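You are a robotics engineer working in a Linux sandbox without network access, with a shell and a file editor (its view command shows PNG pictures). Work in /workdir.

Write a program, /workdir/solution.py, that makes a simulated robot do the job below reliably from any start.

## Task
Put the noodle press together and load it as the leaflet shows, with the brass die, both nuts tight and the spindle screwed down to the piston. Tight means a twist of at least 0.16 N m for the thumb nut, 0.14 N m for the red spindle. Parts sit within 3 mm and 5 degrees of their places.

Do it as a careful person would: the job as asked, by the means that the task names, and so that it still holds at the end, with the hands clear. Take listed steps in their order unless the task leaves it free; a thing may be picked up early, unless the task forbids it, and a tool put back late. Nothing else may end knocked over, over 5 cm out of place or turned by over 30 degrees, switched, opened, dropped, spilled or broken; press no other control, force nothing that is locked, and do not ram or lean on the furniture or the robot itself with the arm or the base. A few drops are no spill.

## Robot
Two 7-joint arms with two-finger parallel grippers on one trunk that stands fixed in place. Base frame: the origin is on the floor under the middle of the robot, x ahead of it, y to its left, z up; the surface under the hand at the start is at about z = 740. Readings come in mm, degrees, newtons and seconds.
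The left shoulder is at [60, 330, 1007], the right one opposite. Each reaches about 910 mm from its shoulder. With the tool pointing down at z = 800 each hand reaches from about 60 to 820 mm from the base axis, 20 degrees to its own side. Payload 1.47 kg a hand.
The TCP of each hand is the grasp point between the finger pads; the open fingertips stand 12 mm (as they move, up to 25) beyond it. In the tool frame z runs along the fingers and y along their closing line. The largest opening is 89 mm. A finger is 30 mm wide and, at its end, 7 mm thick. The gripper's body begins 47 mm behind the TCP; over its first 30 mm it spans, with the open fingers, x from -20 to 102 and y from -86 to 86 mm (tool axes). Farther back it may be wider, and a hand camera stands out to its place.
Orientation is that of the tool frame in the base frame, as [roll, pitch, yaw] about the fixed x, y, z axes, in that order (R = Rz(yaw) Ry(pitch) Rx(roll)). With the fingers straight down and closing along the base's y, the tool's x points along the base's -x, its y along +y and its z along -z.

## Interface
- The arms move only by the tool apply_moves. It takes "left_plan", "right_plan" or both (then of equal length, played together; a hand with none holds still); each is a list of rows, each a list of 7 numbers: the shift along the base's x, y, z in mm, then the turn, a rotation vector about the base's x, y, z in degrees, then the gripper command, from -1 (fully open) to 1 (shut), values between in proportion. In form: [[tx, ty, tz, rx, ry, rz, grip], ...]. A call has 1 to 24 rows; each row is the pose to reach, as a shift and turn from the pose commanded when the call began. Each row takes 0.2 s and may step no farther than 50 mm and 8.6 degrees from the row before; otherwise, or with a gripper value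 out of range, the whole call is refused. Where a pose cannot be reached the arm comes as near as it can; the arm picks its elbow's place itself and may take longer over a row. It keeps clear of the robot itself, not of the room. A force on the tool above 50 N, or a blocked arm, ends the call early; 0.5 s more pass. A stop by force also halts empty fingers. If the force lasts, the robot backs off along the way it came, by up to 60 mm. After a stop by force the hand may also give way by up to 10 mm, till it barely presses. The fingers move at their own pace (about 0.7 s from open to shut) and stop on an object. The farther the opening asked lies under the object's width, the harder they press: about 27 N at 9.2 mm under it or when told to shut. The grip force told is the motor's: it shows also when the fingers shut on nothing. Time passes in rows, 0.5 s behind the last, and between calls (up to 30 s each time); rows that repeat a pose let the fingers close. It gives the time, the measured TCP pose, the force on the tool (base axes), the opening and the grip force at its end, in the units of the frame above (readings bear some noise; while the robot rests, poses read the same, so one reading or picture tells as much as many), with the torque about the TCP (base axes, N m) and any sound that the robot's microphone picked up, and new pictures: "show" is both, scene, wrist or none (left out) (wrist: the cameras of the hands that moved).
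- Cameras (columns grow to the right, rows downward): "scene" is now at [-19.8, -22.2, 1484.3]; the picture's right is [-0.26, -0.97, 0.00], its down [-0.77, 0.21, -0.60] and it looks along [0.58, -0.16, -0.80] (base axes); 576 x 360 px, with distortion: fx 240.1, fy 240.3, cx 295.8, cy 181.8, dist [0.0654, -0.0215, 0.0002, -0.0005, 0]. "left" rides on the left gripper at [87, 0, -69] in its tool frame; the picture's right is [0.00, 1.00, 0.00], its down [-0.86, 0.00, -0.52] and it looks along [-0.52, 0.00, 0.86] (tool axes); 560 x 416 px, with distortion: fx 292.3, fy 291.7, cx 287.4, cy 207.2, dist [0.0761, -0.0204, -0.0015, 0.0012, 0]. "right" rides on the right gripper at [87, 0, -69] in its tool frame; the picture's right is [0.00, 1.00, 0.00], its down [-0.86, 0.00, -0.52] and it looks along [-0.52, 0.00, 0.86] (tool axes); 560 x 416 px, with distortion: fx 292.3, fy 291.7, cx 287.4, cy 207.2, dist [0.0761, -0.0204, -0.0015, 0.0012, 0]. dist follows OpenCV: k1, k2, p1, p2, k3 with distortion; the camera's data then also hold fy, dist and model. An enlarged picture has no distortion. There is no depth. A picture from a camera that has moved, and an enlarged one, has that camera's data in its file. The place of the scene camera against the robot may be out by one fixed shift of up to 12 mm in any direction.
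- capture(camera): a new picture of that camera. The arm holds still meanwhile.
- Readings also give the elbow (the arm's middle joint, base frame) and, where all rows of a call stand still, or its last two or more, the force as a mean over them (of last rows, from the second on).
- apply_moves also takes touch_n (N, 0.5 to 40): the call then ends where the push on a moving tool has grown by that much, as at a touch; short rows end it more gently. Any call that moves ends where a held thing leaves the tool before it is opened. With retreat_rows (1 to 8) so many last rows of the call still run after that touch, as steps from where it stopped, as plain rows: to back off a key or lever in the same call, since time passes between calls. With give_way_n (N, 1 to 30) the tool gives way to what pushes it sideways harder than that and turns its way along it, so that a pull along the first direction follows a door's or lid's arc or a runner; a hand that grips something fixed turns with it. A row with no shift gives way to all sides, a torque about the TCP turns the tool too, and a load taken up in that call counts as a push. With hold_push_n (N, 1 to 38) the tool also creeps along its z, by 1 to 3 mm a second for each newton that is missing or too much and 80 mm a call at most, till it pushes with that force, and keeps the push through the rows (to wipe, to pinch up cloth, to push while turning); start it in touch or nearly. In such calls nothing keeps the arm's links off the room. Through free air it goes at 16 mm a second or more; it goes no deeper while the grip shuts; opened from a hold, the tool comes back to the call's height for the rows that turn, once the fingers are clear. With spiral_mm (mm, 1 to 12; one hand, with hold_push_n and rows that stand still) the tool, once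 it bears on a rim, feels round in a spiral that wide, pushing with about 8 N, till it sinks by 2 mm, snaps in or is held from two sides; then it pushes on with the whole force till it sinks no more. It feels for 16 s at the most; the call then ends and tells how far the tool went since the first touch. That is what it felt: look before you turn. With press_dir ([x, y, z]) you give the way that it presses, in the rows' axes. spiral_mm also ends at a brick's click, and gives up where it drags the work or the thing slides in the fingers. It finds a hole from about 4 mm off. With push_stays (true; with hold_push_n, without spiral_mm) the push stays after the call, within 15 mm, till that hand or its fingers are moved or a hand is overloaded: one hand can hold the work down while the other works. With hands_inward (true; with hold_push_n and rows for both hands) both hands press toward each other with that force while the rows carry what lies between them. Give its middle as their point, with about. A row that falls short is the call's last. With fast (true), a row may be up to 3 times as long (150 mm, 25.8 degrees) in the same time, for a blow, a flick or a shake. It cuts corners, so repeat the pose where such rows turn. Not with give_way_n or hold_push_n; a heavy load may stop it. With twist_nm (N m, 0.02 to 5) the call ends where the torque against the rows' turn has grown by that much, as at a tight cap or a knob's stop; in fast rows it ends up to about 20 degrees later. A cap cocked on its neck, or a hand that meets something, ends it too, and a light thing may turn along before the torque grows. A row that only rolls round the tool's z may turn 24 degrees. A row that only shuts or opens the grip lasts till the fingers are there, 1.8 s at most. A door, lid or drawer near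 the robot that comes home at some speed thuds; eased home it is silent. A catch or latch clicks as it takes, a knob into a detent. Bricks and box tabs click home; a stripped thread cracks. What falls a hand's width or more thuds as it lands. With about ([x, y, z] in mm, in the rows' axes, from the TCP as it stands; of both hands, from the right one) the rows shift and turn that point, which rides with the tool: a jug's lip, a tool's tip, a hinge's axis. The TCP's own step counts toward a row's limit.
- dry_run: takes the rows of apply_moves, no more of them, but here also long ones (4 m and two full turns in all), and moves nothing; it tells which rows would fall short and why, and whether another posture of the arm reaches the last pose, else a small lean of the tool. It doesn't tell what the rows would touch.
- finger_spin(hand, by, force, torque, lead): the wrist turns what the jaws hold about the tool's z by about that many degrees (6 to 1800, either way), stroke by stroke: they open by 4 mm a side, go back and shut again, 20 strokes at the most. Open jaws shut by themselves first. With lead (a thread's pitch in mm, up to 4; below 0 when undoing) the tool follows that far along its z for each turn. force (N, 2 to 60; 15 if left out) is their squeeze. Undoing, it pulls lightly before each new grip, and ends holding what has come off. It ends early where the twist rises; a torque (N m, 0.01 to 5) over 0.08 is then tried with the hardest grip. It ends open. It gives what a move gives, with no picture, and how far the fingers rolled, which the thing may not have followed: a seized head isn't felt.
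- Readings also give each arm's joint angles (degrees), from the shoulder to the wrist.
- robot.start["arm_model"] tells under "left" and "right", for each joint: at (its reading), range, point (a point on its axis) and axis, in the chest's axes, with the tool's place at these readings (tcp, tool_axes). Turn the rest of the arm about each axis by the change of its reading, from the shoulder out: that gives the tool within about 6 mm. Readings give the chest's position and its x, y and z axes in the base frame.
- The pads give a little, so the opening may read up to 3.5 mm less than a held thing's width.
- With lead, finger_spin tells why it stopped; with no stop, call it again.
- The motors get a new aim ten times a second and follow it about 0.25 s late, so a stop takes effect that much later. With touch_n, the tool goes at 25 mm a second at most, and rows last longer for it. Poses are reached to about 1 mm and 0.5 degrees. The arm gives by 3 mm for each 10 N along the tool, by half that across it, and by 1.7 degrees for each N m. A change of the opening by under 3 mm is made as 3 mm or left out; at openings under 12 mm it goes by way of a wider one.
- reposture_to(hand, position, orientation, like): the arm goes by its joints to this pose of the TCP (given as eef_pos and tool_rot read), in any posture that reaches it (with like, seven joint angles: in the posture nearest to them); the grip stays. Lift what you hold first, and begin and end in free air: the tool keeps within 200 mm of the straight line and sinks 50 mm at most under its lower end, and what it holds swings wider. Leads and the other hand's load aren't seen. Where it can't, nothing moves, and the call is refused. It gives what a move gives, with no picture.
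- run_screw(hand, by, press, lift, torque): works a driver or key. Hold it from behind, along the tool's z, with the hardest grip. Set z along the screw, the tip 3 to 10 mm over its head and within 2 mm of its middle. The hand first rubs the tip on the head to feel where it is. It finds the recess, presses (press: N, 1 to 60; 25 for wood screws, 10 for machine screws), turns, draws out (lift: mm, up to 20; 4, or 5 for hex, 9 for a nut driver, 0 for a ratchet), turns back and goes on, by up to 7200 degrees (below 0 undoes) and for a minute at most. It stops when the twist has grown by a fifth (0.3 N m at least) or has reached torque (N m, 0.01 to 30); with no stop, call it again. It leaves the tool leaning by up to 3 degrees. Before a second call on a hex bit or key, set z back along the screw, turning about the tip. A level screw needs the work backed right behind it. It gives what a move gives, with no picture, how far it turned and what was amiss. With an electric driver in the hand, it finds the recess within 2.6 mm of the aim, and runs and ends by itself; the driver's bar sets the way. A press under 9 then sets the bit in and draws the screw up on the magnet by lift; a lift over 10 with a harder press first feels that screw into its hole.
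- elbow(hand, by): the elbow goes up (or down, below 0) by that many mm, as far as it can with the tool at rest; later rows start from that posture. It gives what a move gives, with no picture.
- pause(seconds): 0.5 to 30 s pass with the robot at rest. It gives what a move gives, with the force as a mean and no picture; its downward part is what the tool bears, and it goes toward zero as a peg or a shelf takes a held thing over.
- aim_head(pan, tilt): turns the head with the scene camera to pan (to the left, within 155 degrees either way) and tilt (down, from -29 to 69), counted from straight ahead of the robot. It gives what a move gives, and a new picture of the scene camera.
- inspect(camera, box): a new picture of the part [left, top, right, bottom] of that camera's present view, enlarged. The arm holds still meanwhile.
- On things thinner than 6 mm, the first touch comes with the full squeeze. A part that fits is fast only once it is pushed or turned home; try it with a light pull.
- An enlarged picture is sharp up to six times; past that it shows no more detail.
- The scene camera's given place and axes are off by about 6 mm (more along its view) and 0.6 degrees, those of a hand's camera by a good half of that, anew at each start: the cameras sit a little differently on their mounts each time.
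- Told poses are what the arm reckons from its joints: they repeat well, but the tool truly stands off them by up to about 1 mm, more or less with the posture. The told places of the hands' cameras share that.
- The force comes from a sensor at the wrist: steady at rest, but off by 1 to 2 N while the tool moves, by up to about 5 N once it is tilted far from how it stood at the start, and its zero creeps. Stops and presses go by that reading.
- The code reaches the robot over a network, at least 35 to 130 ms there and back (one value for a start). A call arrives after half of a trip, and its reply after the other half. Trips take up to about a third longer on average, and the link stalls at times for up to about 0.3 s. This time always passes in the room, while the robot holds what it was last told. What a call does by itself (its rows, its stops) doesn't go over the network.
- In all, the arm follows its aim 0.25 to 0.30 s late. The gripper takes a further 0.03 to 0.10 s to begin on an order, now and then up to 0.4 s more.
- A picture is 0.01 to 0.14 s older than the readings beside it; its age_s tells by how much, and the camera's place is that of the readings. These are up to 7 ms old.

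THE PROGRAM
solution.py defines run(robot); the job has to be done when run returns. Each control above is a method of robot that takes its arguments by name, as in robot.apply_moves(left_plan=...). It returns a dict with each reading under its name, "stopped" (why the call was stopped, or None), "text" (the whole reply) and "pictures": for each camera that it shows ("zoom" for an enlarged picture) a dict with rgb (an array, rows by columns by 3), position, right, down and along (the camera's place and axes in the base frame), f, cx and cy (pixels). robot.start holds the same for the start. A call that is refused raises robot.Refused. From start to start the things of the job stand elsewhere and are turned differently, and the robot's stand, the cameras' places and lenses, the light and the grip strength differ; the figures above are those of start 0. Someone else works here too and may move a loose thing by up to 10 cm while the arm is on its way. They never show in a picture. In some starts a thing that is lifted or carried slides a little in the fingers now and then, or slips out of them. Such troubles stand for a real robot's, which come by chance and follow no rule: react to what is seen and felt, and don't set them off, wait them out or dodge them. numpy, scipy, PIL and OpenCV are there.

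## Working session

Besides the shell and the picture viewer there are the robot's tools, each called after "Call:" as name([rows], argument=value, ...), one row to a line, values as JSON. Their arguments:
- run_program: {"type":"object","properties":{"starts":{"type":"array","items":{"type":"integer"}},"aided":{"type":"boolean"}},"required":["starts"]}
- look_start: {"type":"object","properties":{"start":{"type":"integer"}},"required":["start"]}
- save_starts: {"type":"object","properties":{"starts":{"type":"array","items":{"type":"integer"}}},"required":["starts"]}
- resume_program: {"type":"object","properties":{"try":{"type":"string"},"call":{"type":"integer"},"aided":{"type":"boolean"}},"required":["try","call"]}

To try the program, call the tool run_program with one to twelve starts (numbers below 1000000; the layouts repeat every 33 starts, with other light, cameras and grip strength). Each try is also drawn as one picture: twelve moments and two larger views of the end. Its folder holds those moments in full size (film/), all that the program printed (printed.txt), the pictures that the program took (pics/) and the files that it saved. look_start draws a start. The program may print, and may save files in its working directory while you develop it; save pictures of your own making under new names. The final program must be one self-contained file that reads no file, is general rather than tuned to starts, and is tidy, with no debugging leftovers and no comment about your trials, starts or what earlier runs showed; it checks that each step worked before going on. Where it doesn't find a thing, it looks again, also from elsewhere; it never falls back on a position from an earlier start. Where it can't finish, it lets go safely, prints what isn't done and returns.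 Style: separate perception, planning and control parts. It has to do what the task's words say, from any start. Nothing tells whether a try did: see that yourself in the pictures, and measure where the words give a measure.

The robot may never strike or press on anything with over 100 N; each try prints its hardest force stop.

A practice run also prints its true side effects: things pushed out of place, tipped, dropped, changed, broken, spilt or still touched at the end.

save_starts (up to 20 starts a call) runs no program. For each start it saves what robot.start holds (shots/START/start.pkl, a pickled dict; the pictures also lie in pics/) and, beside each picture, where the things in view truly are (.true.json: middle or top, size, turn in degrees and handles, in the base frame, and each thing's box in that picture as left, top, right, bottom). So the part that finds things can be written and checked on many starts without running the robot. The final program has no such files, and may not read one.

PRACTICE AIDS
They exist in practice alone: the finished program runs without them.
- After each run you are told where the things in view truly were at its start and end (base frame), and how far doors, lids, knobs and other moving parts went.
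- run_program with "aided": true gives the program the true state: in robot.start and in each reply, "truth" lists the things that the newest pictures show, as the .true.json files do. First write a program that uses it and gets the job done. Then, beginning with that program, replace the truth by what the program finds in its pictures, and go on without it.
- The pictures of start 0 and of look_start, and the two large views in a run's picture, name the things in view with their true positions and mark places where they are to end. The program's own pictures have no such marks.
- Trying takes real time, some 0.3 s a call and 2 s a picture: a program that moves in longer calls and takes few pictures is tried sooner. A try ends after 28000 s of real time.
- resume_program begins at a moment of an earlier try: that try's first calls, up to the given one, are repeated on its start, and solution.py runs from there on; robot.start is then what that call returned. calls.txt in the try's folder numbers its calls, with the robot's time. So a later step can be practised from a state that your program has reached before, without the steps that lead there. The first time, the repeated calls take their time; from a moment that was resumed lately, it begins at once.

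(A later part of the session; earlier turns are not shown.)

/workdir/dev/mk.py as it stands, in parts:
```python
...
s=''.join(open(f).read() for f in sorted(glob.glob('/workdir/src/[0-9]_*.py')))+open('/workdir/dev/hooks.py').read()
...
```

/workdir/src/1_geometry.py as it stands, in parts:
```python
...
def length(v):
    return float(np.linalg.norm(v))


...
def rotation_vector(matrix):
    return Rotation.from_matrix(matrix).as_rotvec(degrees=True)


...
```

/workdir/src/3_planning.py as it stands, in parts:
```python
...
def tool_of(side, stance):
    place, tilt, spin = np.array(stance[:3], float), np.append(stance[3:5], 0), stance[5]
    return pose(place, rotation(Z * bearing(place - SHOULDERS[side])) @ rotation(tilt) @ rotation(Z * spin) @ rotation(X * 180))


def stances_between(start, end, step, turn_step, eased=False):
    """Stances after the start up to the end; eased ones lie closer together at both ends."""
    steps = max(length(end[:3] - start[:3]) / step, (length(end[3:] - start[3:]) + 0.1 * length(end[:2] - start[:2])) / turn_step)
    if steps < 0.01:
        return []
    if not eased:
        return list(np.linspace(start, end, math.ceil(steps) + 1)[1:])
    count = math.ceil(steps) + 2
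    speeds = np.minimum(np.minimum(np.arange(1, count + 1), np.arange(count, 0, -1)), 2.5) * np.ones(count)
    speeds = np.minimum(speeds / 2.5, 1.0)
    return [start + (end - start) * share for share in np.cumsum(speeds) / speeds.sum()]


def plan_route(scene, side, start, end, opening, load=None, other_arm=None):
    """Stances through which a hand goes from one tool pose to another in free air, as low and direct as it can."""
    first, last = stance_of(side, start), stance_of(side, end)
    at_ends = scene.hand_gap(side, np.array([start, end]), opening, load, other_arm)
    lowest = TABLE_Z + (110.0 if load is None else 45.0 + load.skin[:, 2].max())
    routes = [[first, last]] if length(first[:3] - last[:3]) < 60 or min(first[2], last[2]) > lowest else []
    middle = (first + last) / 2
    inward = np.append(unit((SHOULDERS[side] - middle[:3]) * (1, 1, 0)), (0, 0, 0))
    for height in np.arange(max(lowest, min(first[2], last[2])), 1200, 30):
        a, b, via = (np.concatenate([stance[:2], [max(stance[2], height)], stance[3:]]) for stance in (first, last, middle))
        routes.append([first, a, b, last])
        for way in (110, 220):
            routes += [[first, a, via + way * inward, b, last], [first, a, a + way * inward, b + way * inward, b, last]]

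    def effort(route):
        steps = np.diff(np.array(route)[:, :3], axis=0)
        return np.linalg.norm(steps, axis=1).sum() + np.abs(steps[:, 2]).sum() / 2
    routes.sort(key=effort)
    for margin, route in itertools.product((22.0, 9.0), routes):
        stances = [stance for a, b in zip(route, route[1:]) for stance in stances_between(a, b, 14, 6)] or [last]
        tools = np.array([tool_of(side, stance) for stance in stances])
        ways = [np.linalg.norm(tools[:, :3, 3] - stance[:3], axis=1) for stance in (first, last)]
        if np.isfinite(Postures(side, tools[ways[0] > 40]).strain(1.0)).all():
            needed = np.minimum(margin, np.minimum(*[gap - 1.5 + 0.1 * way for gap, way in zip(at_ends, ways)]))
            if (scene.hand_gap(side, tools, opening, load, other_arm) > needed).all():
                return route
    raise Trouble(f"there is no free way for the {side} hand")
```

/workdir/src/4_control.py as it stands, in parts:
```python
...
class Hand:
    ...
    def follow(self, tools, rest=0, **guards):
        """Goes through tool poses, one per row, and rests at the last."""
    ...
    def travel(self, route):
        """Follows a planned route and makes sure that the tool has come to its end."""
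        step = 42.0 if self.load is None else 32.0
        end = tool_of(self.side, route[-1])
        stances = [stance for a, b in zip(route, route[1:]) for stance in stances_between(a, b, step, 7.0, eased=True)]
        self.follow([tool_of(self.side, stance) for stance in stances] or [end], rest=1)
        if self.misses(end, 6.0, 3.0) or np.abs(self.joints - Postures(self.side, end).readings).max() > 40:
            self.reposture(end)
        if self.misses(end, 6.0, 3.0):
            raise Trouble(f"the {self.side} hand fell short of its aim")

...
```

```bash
    Step(PISTON, BARREL, (0, 0, 53), 0, (17,)),
    Step(BAR, STAND, (0, 0, 188), 0, (27,)),
    Step(NUT, STAND, (POST_X, 0, 202), 12, (1,)),
    Step(NUT, STAND, (-POST_X, 0, 202), 12, (1,)),
    Step(SPINDLE, BAR, (0, 0, -5), 20, (2,)),
]


class Job:
    def __init__(self, robot):
        self.rig = Rig(robot)
        self.hands = self.rig.hands
        self.scene, self.press = None, []

    @property
    def stand(self):
        return self.press[0]

    # --- getting about ---

    def go(self, hand, tool, opening=None):
        if opening is not None:
            hand.asked = opening
        width = hand.opening if hand.load is not None else max(hand.opening, hand.asked)
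        other = self.hands[other_side(hand.side)]
        hand.travel(plan_route(self.scene, hand.side, hand.tool, tool, width, hand.load, other.balls))

    def park(self, *hands):
        for hand in hands:
            parked = tool_of(hand.side, PARKED[hand.side])
            if hand.misses(parked, 20, 10):
                self.go(hand, parked)

    def take_turn(self, side):
        """The hand of a side, with the other one out of its way."""
        self.park(self.hands[other_side(side)])
        return self.hands[side]

    def unfold(self):
        """Brings both arms from any start into their easy posture, clear of the head's view."""
        for hand in sorted(self.hands.values(), key=lambda hand: hand.side == "left"):
            here = stance_of(hand.side, hand.tool)
            wound = hand.joints[6] * (1 if hand.side == "left" else -1)
            here[5] += 360 * round((wound - here[5]) / 360)
            above = np.array([here[0], here[1], max(here[2], 1130), *here[3:]])
            inside = np.array([400, PARKED[hand.side][1] * 0.8, 1170, 0, 0, 0])
            hand.travel([here, above, inside, np.array(PARKED[hand.side], float)])

    # --- getting to know the room ---

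    def survey(self):
        self.unfold()
        self.rig.call("aim_head", pan=0, tilt=52)
        wide = self.rig.head_wide()
        self.scene = Scene(*find_room(wide))
        stands = search(wide, STAND, *WORK_AREA, self.scene.things, slack=6)
        if not stands:
            raise Trouble("the stand isn't in sight")
        self.press = stands[:1]
        self.stand.frame[2, 3] = TABLE_Z
        self.scene.things.append(self.stand)
        for side in sorted(SIDES, key=lambda side: -length(self.stand.centre - SHOULDERS[side])):
            self.calibrate_hand(self.take_turn(side))
        self.park(*self.hands.values())
        close = self.rig.head_close()
        self.rig.head_error, stand = calibrate([close], self.stand, (0.5, 0.5, 0.1), (9, 9, 9, 0.4, 0.4, 0.4))
        trace("head", self.rig.head_error[:3, 3], rotation_vector(self.rig.head_error[:3, :3]), stand.score)
        close.camera, wide.camera = close.camera @ self.rig.head_error, wide.camera @ self.rig.head_error
        table, leaflets = find_room(wide)
        self.scene = Scene(table, leaflets + self.press)
        self.scene.things += find_all(close, self.scene)

    def calibrate_hand(self, hand):
        """Finds how the hand's camera truly sits, and where the stand is, from several views of the stand."""
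        tools = varied(*viewpoints(self.scene, hand.side, self.stand.centre - 25 * Z, (290, 370, 470, 590)), 4)
        views, hiders = [], []
        for tool in sorted(tools, key=lambda tool: -stance_of(hand.side, tool)[5]):
            self.go(hand, tool, FULL_OPENING)
            views.append(hand.picture(self.stand.skin, 25))
            hiders.append(hand.fingers)
        place = self.stand.centre[:2]
        guess = Scan(views[-1], STAND, place - 130, place + 130).candidates(0, 1)[0]
        hand.camera_error, stand = calibrate(views, guess, (10, 10, 3), (3, 3, 3, 0.35, 0.35, 0.35), hiders)
        trace("calibrated", hand.side, hand.camera_error[:3, 3], rotation_vector(hand.camera_error[:3, :3]), stand.score, stand.frame[:3, 3], bearing(stand.frame[:3, 0]))
        self.stand.frame = stand.frame

    # --- taking ---

    def others(self, thing):
        return [other for other in self.scene.things if other is not thing]

    def look_for(self, hand, thing):
        """Measures a loose thing from above; tells whether it is in sight."""
        tilt = min(thing.shape.tilts, key=lambda tilt: abs(tilt - lean(thing.frame)))
        for points, reach in ((thing.skin, 20), (None, 130)):
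            view, place = hand.picture(points, reach), thing.centre[:2]
            found = search(view, thing.shape, place - reach, place + reach, self.others(thing), [tilt], 1 if reach < 50 else 3, hand.fingers)
            trace("look", thing.shape.name, [(t.centre - thing.centre, round(t.score, 2), round(t.rank, 2), round(t.colour, 2), round(lean(t.frame), 1)) for t in found])
            show(view, found[:1], "look")
            if found:
                thing.frame = nearest_twin(thing.shape, found[0].frame, thing.frame)
                return True
        return False

    def pick(self, thing, way):
        """Takes a thing with the hand and grip of a plan, and lifts it."""
        hand, grip = self.take_turn(way.side), way.grip
        planned = thing.frame = way.frames[0]
        self.go(hand, backed(thing.frame @ grip.frame, HOVER), roomy_opening(grip.width))
        if not self.look_for(hand, thing):
            self.scene.things.remove(thing)
            raise Trouble(f"the {thing.shape.name} is no longer where it was")
        change = inverse(planned) @ thing.frame
        if length(change[:3, 3]) > 12 or length(rotation_vector(change[:3, :3])) > 15:
            raise Trouble(f"the {thing.shape.name} lies differently than seen before")
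        self.close_on(hand, thing, thing.frame @ grip.frame, grip.width)
        self.scene.things.remove(thing)
        hand.straight(shifted(hand.tool, Z * LIFT), 10)
        return hand

    def close_on(self, hand, thing, tool, width):
        hand.straight(backed(tool, HOVER - 15))
        if hand.straight(tool, 5, touch_n=5.0) and hand.misses(tool, 3, 3):
            hand.straight(backed(tool, HOVER))
            raise Trouble(f"the fingers met something on their way to the {thing.shape.name}")
        hand.straight(tool)
        hand.set_opening(width - 3 if thing.shape is DOUGH else 0.0)
        trace("closed", thing.shape.name, hand.opening, hand._reading("gripper_force"), "force", hand.force)
        if abs(hand.opening - width) > 5.5:
            hand.set_opening(roomy_opening(width))
            hand.straight(backed(tool, HOVER))
            raise Trouble(f"the fingers didn't close on the {thing.shape.name}")
        hand.load = Thing(thing.shape, inverse(hand.tool) @ thing.frame)

    def hand_over(self, giver, plan):
        """Passes the load to the other hand."""
        taker, grip = self.hands[other_side(giver.side)], plan.put.grip
        self.go(giver, plan.meeting @ plan.take.grip.frame)
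        self.measure_load(giver)
        self.go(taker, backed(giver.held.frame @ plan.second, HOVER), roomy_opening(grip.width))
        view = taker.picture(giver.held.skin, 12)
        seen = fit_thing([view], giver.held, (1.5, 1.5, 1.5, 1, 1, 1), hider([], giver.fingers))
        show(view, [seen], "handover")
        trace("handover", seen.centre - giver.held.centre, seen.score)
        seen.frame = seen.frame @ plan.second @ inverse(grip.frame)
        self.close_on(taker, seen, seen.frame @ grip.frame, grip.width)
        giver.load = None
        giver.set_opening(roomy_opening(plan.take.grip.width))
        giver.straight(backed(giver.tool, HOVER), 12)
        self.park(giver)
        return taker

    def fetch(self, thing, goal, rise):
        """Gets a thing into a hand that can put it at a goal; gives that hand and the goal's twin that suits it."""
        picks = Holds(self.scene, thing.shape, thing.frame, LIFT, [thing])
        puts = Holds(self.scene, thing.shape, goal, rise, [thing], *((8.0, 90.0) if thing.shape in (NUT, SPINDLE) else ()))
        direct = best_carries([picks, puts])
        if thing.shape is not SPINDLE and direct:
            trace("direct", direct[0].cost, direct[0].side, direct[0].grip.family)
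            return self.pick(thing, direct[0]), direct[0].frames[1]
        plan = plan_handover(self.scene, picks, puts)
        if plan is None:
            raise Trouble(f"no hand can bring the {thing.shape.name} to its place")
        trace("handover", plan.cost, plan.take.side, plan.take.grip.family, plan.put.grip.family, plan.meeting[:3, 3], plan.meeting[:3, 2])
        return self.hand_over(self.pick(thing, plan.take), plan), plan.put.frames[0]

    # --- putting ---

    def measure_load(self, hand):
        """Sees how the load sits in the fingers."""
        held = hand.held
        view = hand.picture(held.skin, 8)
        seen = fit_thing([view], held, (2, 1, 2, 1, 3, 1 if held.shape.period else 0.01), hider([], hand.fingers),
                         (2.5, 1.5, 0.8, 0.5, 0.3, 0.25), hand.tool[:3, :3])
        show(view, [seen], "load", hand.fingers)
        change = inverse(hand.tool) @ seen.frame @ inverse(hand.load.frame)
        trace("load", hand.tool[:3, :3].T @ (seen.centre - held.centre), rotation_vector(change[:3, :3]), round(seen.score, 2))
        hand.load.frame = inverse(hand.tool) @ seen.frame

    def measure_press(self, hand, points=None):
        """Sees where the press stands, as the hand's camera has it from here."""
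        view = hand.picture(np.vstack([thing.skin for thing in self.press]) if points is None else points, 10)
        hidden_by = hider(self.press + ([hand.held] if hand.load else []), hand.fingers)
        seen = fit_thing([view], self.stand, (2, 2, 1, 0, 0, 0.5), hidden_by, riders=self.press[1:])
        trace("press", seen.frame[:3, 3] - self.stand.frame[:3, 3], bearing(seen.frame[:3, 0]) - bearing(self.stand.frame[:3, 0]), round(seen.score, 2))
        motion = seen.frame @ inverse(self.stand.frame)
        for thing in self.press:
            thing.frame = motion @ thing.frame
        show(view, self.press, "press", hidden_by)
        return view

    def seat_of(self, step):
        base = next(thing for thing in self.press if thing.shape is step.base)
        return pose(carry(base.frame, step.place), self.stand.frame[:3, :3])

    def install(self, step):
        thing = min((thing for thing in self.scene.of(step.shape) if thing not in self.press), key=lambda t: length(t.centre - self.seat_of(step)[:3, 3]))
        rise = max(step.narrows) + 14
        hand, goal = self.fetch(thing, shifted(self.seat_of(step), Z * step.fall), rise)

        def aim(above):
            seat = nearest_twin(step.shape, shifted(self.seat_of(step), Z * (step.fall + above)), goal)
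            return seat @ inverse(hand.load.frame)
        self.go(hand, aim(rise))
        self.measure_load(hand)
        self.measure_press(hand)
        hand.straight(aim(rise - 5))
        hand.straight(aim(rise - 8))
        if step.shape in (NUT, SPINDLE):
            return experiment(self, hand, step, aim)
        left = hand.lower(aim(0)[2, 3], step.narrows)
        thing.frame, width = self.seat_of(step), hand.opening
        hand.load = None
        hand.set_opening(roomy_opening(width))
        hand.straight(backed(hand.tool, HOVER), 15, rest=1)
        view = self.measure_press(hand)
        seen = fit_thing([view], thing, (1.5, 1.5, 1.5, 1.5, 1.5, 1 if step.shape.period else 0), hider(self.press, hand.fingers))
        trace("placed", step.shape.name, self.stand.frame[:3, :3].T @ (seen.centre - thing.centre), lean(seen.frame), seen.score)
        show(view, [seen], "placed", hider(self.press, hand.fingers))
        thing.frame = shifted(thing.frame, (seen.centre - thing.centre) * (1, 1, 0))
        self.press.append(thing)
        self.scene.things.append(thing)


def run(robot):
    job = Job(robot)
    job.survey()
    for step in STEPS:
        job.install(step)
E
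python3 - <<'E'
p='/workdir/src/3_planning.py'
s=open(p).read()
s=s.replace('''class Holds:''','''def nearest_twin(shape, frame, like):
    """Of the frames in which a shape looks the same, the one that is turned least against another."""
    across = frame[:3, :3].T @ like[:3, :3]
    yaw = math.degrees(math.atan2(across[1, 0] - across[0, 1], across[0, 0] + across[1, 1]))
    return frame @ turn(Z * (shape.period * round(yaw / shape.period) if shape.period else yaw))


class Holds:''')
open(p,'w').write(s)
E
cat > dev/hooks.py <<'E'


# ---- development hooks ----
import os,time,pickle,base64,traceback,zlib
np.set_printoptions(precision=2,suppress=True,linewidth=200)
_D={'n':0,'rig':None}
def _f(a):
    if isinstance(a,(float,np.floating)): return '%.2f'%a
    return str(a).replace('np.float64','').replace('array','')
def trace(*a):
    r=_D['rig']; print('[%d %.0fs]'%(_D.get('calls',0),r.readings['t'] if r else 0),*map(_f,a))
def show(view,things,tag,hidden_by=None):
    im=((view.rgb/255.)**.8*255).astype(np.uint8)[...,::-1].copy()
    for t in things:
        h=hidden_by
        if h is not None and getattr(h,'__name__','')=='before': h=h(t)
        s=EdgeSearch(view,t.shape,inverse(view.camera)@t.frame,1,h)
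        if len(s.points):
            for p in s.start: cv2.circle(im,tuple(np.round(p*16).astype(int)),10,(0,255,0),-1,cv2.LINE_AA,4)
    _D['n']+=1; cv2.putText(im,'%d %s c%d'%(_D['n'],tag,_D.get('calls',0)),(4,14),0,.5,(0,255,255)); cv2.imwrite('v%03d_%s.jpg'%(_D['n'],tag),im)
_call=Rig.call
def _logged(self,name,**k):
    _D['rig']=self; r=_call(self,name,**k); _D['calls']=_D.get('calls',0)+1
    if r.get('stopped') and 'was asked' not in r['stopped']: trace('STOP',name,r['stopped'])
    if name=='reposture_to': trace('REPOSTURE',k['hand'],np.array(k['like']))
    for t in r.get('truth',[]) or []: _D.setdefault('truth',{})[t['name']+(str(round(t['centre'][1]/40)) if 'nut' in t['name'] else '')]=t
    return r
Rig.call=_logged
SHAPES={s.name:s for s in ON_TABLE+[LEAFLET,TABLE]}
def dump(job,tag):
    th=lambda t:(t.shape.name,t.frame)
    st=dict(table=th(job.scene.table),things=[th(t) for t in job.scene.things],press=[job.scene.things.index(t) for t in job.press],head=job.rig.head_error,
        hands={s:(h.asked,h.load and th(h.load),h.camera_error) for s,h in job.hands.items()},calls=_D.get('calls',0),
        lens={c:dict(f=p['f'],cx=p['cx'],cy=p['cy'],shape=np.shape(p['rgb'])) for c,p in job.rig.robot.start['pictures'].items()})
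    pickle.dump(st,open('state_%s.pkl'%tag,'wb')); trace('== dump',tag)
def restore(job,st):
    th=lambda t:Thing(SHAPES[t[0]],t[1])
    job.scene=Scene(th(st['table']),[th(t) for t in st['things']]); job.press=[job.scene.things[i] for i in st['press']]; job.rig.head_error=st['head']
    for s,(a,l,e) in st['hands'].items(): h=job.hands[s]; h.asked=a; h.load=l and th(l); h.camera_error=e
    job.rig.robot.start['pictures']={c:dict(p,rgb=np.zeros(p['shape'],np.uint8)) for c,p in st['lens'].items()}
    _D['calls']=st['calls']; job.rig.call('pause',seconds=0.5)
E
cat > dev/x1.py <<'E'
def experiment(job,hand,step,aim):
    dump(job,'nut'); raise SystemExit
def run(robot):
    job=Job(robot)
    try:
        job.survey()
        for t in job.scene.things: trace(t.shape.name,t.centre,round(t.score,2),round(getattr(t,'rank',0),2),round(lean(t.frame)))
        for k,step in enumerate(STEPS):
            dump(job,str(k)); job.install(step)
    except SystemExit: pass
    except Exception: traceback.print_exc()
E
cat > dev/mk.py <<'E'
import sys,glob,base64
s=''.join(open(f).read() for f in sorted(glob.glob('/workdir/src/[0-9]_*.py')))+open('/workdir/dev/hooks.py').read()
if len(sys.argv)>2: s+='\nSTATE=pickle.loads(base64.b64decode(%r))\n'%base64.b64encode(open(sys.argv[2],'rb').read()).decode()
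s+=open(sys.argv[1]).read()
compile(s,'solution.py','exec'); open('/workdir/solution.py','w').write(s)
E
cat > dev/sheet.py <<'E'
import sys,glob,cv2
sys.path.insert(0,'/workdir/dev'); from rect import tile
d=glob.glob('/workdir/runs/%s*'%sys.argv[1])[0]; fs=sorted(glob.glob(d+'/v*.jpg'))
sel=sys.argv[2:]
if sel and sel[0].isdigit(): fs=[f for f in fs if int(sel[0])<=int(f.split('/v')[-1][:3])<=int(sel[1])]
elif sel: fs=[f for f in fs if any(k in f.split('/')[-1] for k in sel)]
ims=[cv2.imread(f) for f in fs]; n=len(ims); cols=2 if n<=4 else 3 if n<=9 else 4 if n<=16 else 5
w=min(560,1700//cols); ims=[cv2.resize(i,(w,int(i.shape[0]*w/i.shape[1])),interpolation=cv2.INTER_AREA) for i in ims]
cv2.imwrite('/tmp/a.png',tile(ims,cols)); print(n)
E
python3 dev/mk.py dev/x1.py && python3 -c "import sys; sys.path.insert(0,'/workdir'); import solution"
```

```text
(no output)
```

Call:
run_program(starts=[2], aided=true)

```text
start 2: the program ran to its end; ended at 22 s after 7 calls; force stops 0; side effects: none; picture: runs/010_start2/film.png
truly, at the start (base frame, mm): noodle press stand middle [438.0, 118.0, 847.0], turned -88.0 degrees; noodle dish middle [374.0, 312.0, 759.0], turned 36.0 degrees; wooden cradle middle [554.0, 432.0, 748.0], turned 163.0 degrees; brass die middle [339.0, 453.0, 750.0], turned 48.0 degrees; steel barrel middle [610.0, -70.0, 775.0], turned 127.0 degrees; rice dough middle [372.0, -166.0, 769.0], turned -141.0 degrees; piston middle [565.0, 114.0, 757.0], turned 43.0 degrees; cross bar middle [496.0, -150.0, 749.0], turned -85.0 degrees; thumb nut middle [331.0, 42.0, 748.0], turned 12.0 degrees; thumb nut middle [759.0, -64.0, 748.0], turned 71.0 degrees; red spindle middle [650.0, -250.0, 756.0], turned 62.0 degrees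; dough board middle [387.0, -114.0, 742.0], turned -74.0 degrees; spindle rest middle [601.0, -165.0, 755.0], turned -86.0 degrees
truly, at the end (base frame, mm): noodle press stand middle [438.0, 118.0, 847.0], turned -88.0 degrees; noodle dish middle [374.0, 312.0, 759.0], turned 36.0 degrees; wooden cradle middle [554.0, 432.0, 748.0], turned 163.0 degrees; brass die middle [339.0, 453.0, 750.0], turned 48.0 degrees; steel barrel middle [610.0, -70.0, 775.0], turned 127.0 degrees; rice dough middle [372.0, -166.0, 769.0], turned -141.0 degrees; piston middle [565.0, 114.0, 757.0], turned 43.0 degrees; cross bar middle [496.0, -150.0, 749.0], turned -85.0 degrees; thumb nut middle [331.0, 42.0, 748.0], turned 12.0 degrees; thumb nut middle [759.0, -64.0, 748.0], turned 71.0 degrees; red spindle middle [650.0, -250.0, 756.0], turned 62.0 degrees
Traceback (most recent call last):
  File "solution.py", line 1735, in run
    job.survey()
    ~~~~~~~~~~^^
  File "solution.py", line 1522, in survey
    self.calibrate_hand(self.take_turn(side))
    ~~~~~~~~~~~~~~~~~~~^^^^^^^^^^^^^^^^^^^^^^
  File "solution.py", line 1537, in calibrate_hand
    self.go(hand, tool, FULL_OPENING)
    ~~~~~~~^^^^^^^^^^^^^^^^^^^^^^^^^^
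  File "solution.py", line 1485, in go
    hand.travel(plan_route(self.scene, hand.side, hand.tool, tool, width, hand.load, other.balls))
    ~~~~~~~~~~~^^^^^^^^^^^^^^^^^^^^^^^^^^^^^^^^^^^^^^^^^^^^^^^^^^^^^^^^^^^^^^^^^^^^^^^^^^^^^^^^^^^
  File "solution.py", line 1382, in travel
    self.follow([tool_of(self.side, stance) for stance in stances] or [end], rest=1)
    ~~~~~~~~~~~^^^^^^^^^^^^^^^^^^^^^^^^^^^^^^^^^^^^^^^^^^^^^^^^^^^^^^^^^^^^^^^^^^^^^
  File "solution.py", line 1364, in follow
    if self.play(rows, **guards):
       ~~~~~~~~~^^^^^^^^^^^^^^^^
  File "solution.py", line 1351, in play
    stop = self.rig.call("apply_moves", **{f"{self.side}_plan": plan}, **guards)["stopped"]
           ~~~~~~~~~~~~~^^^^^^^^^^^^^^^^^^^^^^^^^^^^^^^^^^^^^^^^^^^^^^^^^^^^^^^^
  File "solution.py", line 1711, in _logged
    _D['rig']=self; r=_call(self,name,**k); _D['calls']=_D.get('calls',0)+1
                      ~~~~~^^^^^^^^^^^^^^^
  File "solution.py", line 1258, in call
    raise Trouble(f"{name} was refused: {refusal}") from None
<run_path>.Trouble: apply_moves was refused: row 3 steps farther than a row can; nothing moved
```

```bash
cd /workdir; cat > dev/ed.py <<'E'
class Ed:
    def __init__(s,p): s.p='/workdir/'+p; s.s=open(s.p).read()
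    def __enter__(s): return s
    def __exit__(s,t,*a):
        if t is None: open(s.p,'w').write(s.s)
    def r(s,a,b):
        assert a in s.s,a
        s.s=s.s.replace(a,b)
    def span(s,a,b,new):
        i=s.s.index(a); j=s.s.index(b,i) if b else len(s.s); s.s=s.s[:i]+new+s.s[j:]
E
python3 - <<'E'
import sys; sys.path.insert(0,'dev')
from ed import Ed
with Ed('src/3_planning.py') as e:
    e.span('def stances_between','def plan_route','''def poses_along(side, route, step, turn_step, eased=False):
    """Tool poses along a route of stances, without its start; eased ones lie closer together at each corner."""
    tools = []
    for start, end in zip(route, route[1:]):
        axes = np.array([tool_of(side, stance)[:3, :3] for stance in np.linspace(start, end, 7)])
        turning = 6 * np.linalg.norm(rotation_vector(axes[1:] @ np.swapaxes(axes[:-1], 1, 2)), axis=1).max()
        count = math.ceil(max(length(end[:3] - start[:3]) / step, turning / turn_step) - 0.01)
        speeds = np.ones(count + 2 * eased * (count > 0))
        if eased:
            speeds = np.minimum(np.minimum(speeds.cumsum(), speeds.cumsum()[::-1]) / 2.5, 1.0)
        tools += [tool_of(side, start + (end - start) * share) for share in speeds.cumsum() / max(speeds.sum(), 1e-9)]
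    return np.array(tools or [tool_of(side, route[-1])])


''')
    e.r('''        stances = [stance for a, b in zip(route, route[1:]) for stance in stances_between(a, b, 14, 6)] or [last]
        tools = np.array([tool_of(side, stance) for stance in stances])
''','''        tools = poses_along(side, route, 14, 6)
''')
with Ed('src/4_control.py') as e:
    e.r('''        stances = [stance for a, b in zip(route, route[1:]) for stance in stances_between(a, b, step, 7.0, eased=True)]
        self.follow([tool_of(self.side, stance) for stance in stances] or [end], rest=1)
''','''        self.follow(poses_along(self.side, route, step, 7.5, eased=True), rest=1)
''')
E
python3 dev/mk.py dev/x1.py
```

```text
(no output)
```

Call:
run_program(starts=[2])

```text
start 2: the program ran to its end; ended at 46 s after 16 calls; force stops 0; side effects: none; picture: runs/011_start2/film.png
truly, at the start (base frame, mm): noodle press stand middle [438.0, 118.0, 847.0], turned -88.0 degrees; noodle dish middle [374.0, 312.0, 759.0], turned 36.0 degrees; wooden cradle middle [554.0, 432.0, 748.0], turned 163.0 degrees; brass die middle [339.0, 453.0, 750.0], turned 48.0 degrees; steel barrel middle [610.0, -70.0, 775.0], turned 127.0 degrees; rice dough middle [372.0, -166.0, 769.0], turned -141.0 degrees; piston middle [565.0, 114.0, 757.0], turned 43.0 degrees; cross bar middle [496.0, -150.0, 749.0], turned -85.0 degrees; thumb nut middle [331.0, 42.0, 748.0], turned 12.0 degrees; thumb nut middle [759.0, -64.0, 748.0], turned 71.0 degrees; red spindle middle [650.0, -250.0, 756.0], turned 62.0 degrees; dough board middle [387.0, -114.0, 742.0], turned -74.0 degrees; spindle rest middle [601.0, -165.0, 755.0], turned -86.0 degrees
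truly, at the end (base frame, mm): noodle press stand middle [438.0, 118.0, 847.0], turned -88.0 degrees; noodle dish middle [374.0, 312.0, 759.0], turned 36.0 degrees; wooden cradle middle [554.0, 432.0, 748.0], turned 163.0 degrees; brass die middle [339.0, 453.0, 750.0], turned 48.0 degrees; steel barrel middle [610.0, -70.0, 775.0], turned 127.0 degrees; rice dough middle [372.0, -166.0, 769.0], turned -141.0 degrees; piston middle [565.0, 114.0, 757.0], turned 43.0 degrees; cross bar middle [496.0, -150.0, 749.0], turned -85.0 degrees; thumb nut middle [331.0, 42.0, 748.0], turned 12.0 degrees; thumb nut middle [759.0, -64.0, 748.0], turned 71.0 degrees; red spindle middle [650.0, -250.0, 756.0], turned 62.0 degrees
[15 41s] calibrated right [ 1.72  2.42 -4.16] [ 0.02 -0.15 -0.08] 0.63 [437.32 117.71 740.  ] 91.74
[16 46s] STOP apply_moves stopped in row 12 (right hand): the arm was blocked (forearm on something outside); the commanded pose is now the measured one
Traceback (most recent call last):
  File "solution.py", line 1734, in run
    job.survey()
    ~~~~~~~~~~^^
  File "solution.py", line 1521, in survey
    self.calibrate_hand(self.take_turn(side))
                        ~~~~~~~~~~~~~~^^^^^^
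  File "solution.py", line 1494, in take_turn
    self.park(self.hands[other_side(side)])
    ~~~~~~~~~^^^^^^^^^^^^^^^^^^^^^^^^^^^^^^
  File "solution.py", line 1490, in park
    self.go(hand, parked)
    ~~~~~~~^^^^^^^^^^^^^^
  File "solution.py", line 1484, in go
    hand.travel(plan_route(self.scene, hand.side, hand.tool, tool, width, hand.load, other.balls))
    ~~~~~~~~~~~^^^^^^^^^^^^^^^^^^^^^^^^^^^^^^^^^^^^^^^^^^^^^^^^^^^^^^^^^^^^^^^^^^^^^^^^^^^^^^^^^^^
  File "solution.py", line 1381, in travel
    self.follow(poses_along(self.side, route, step, 7.5, eased=True), rest=1)
    ~~~~~~~~~~~^^^^^^^^^^^^^^^^^^^^^^^^^^^^^^^^^^^^^^^^^^^^^^^^^^^^^^^^^^^^^^
  File "solution.py", line 1364, in follow
    if self.play(rows, **guards):
       ~~~~~~~~~^^^^^^^^^^^^^^^^
  File "solution.py", line 1355, in play
    raise Trouble(f"the {self.side} arm stopped: {stop}")
<run_path>.Trouble: the right arm stopped: stopped in row 12 (right hand): the arm was blocked (forearm on something outside); the commanded pose is now the measured one
```

```bash
cd /workdir && ls && wc -l src/*.py dev/*.py && cat runs/011_start2/calls.txt | head -40 && tail -30 runs/011_start2/printed.txt
```

```text
dev
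mont.py
pics
runs
shots
solution.py
src
start0
tab.py
    30 src/0_head.py
   428 src/1_geometry.py
   379 src/2_perception.py
   398 src/3_planning.py
   205 src/4_control.py
   247 src/5_job.py
    56 dev/dims.py
    19 dev/e1.py
    10 dev/ed.py
    41 dev/hooks.py
    40 dev/kin.py
    16 dev/load.py
     5 dev/mk.py
    31 dev/p1.py
    26 dev/rect.py
     9 dev/sheet.py
    11 dev/t1.py
    29 dev/t2.py
    10 dev/t3.py
    14 dev/t4.py
    15 dev/t5.py
    27 dev/t6.py
    14 dev/t7.py
    11 dev/x1.py
   112 dev/xlib.py
  2183 total
1 5.0 s apply_moves
2 8.5 s apply_moves
3 13.6 s apply_moves
4 17.4 s apply_moves
5 18.7 s aim_head
6 18.9 s inspect
7 26.6 s apply_moves
8 29.7 s apply_moves
9 29.8 s inspect
10 33.1 s apply_moves
11 33.2 s inspect
12 37.1 s apply_moves
13 37.4 s inspect
14 41.1 s apply_moves
15 41.2 s inspect
16 46.3 s apply_moves
[15 41s] calibrated right [ 1.72  2.42 -4.16] [ 0.02 -0.15 -0.08] 0.63 [437.32 117.71 740.  ] 91.74
[16 46s] STOP apply_moves stopped in row 12 (right hand): the arm was blocked (forearm on something outside); the commanded pose is now the measured one
Traceback (most recent call last):
  File "solution.py", line 1734, in run
    job.survey()
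    ~~~~~~~~~~^^
  File "solution.py", line 1521, in survey
    self.calibrate_hand(self.take_turn(side))
                        ~~~~~~~~~~~~~~^^^^^^
  File "solution.py", line 1494, in take_turn
    self.park(self.hands[other_side(side)])
    ~~~~~~~~~^^^^^^^^^^^^^^^^^^^^^^^^^^^^^^
  File "solution.py", line 1490, in park
    self.go(hand, parked)
    ~~~~~~~^^^^^^^^^^^^^^
  File "solution.py", line 1484, in go
    hand.travel(plan_route(self.scene, hand.side, hand.tool, tool, width, hand.load, other.balls))
    ~~~~~~~~~~~^^^^^^^^^^^^^^^^^^^^^^^^^^^^^^^^^^^^^^^^^^^^^^^^^^^^^^^^^^^^^^^^^^^^^^^^^^^^^^^^^^^
  File "solution.py", line 1381, in travel
    self.follow(poses_along(self.side, route, step, 7.5, eased=True), rest=1)
    ~~~~~~~~~~~^^^^^^^^^^^^^^^^^^^^^^^^^^^^^^^^^^^^^^^^^^^^^^^^^^^^^^^^^^^^^^
  File "solution.py", line 1364, in follow
    if self.play(rows, **guards):
       ~~~~~~~~~^^^^^^^^^^^^^^^^
  File "solution.py", line 1355, in play
    raise Trouble(f"the {self.side} arm stopped: {stop}")
<run_path>.Trouble: the right arm stopped: stopped in row 12 (right hand): the arm was blocked (forearm on something outside); the commanded pose is now the measured one
```

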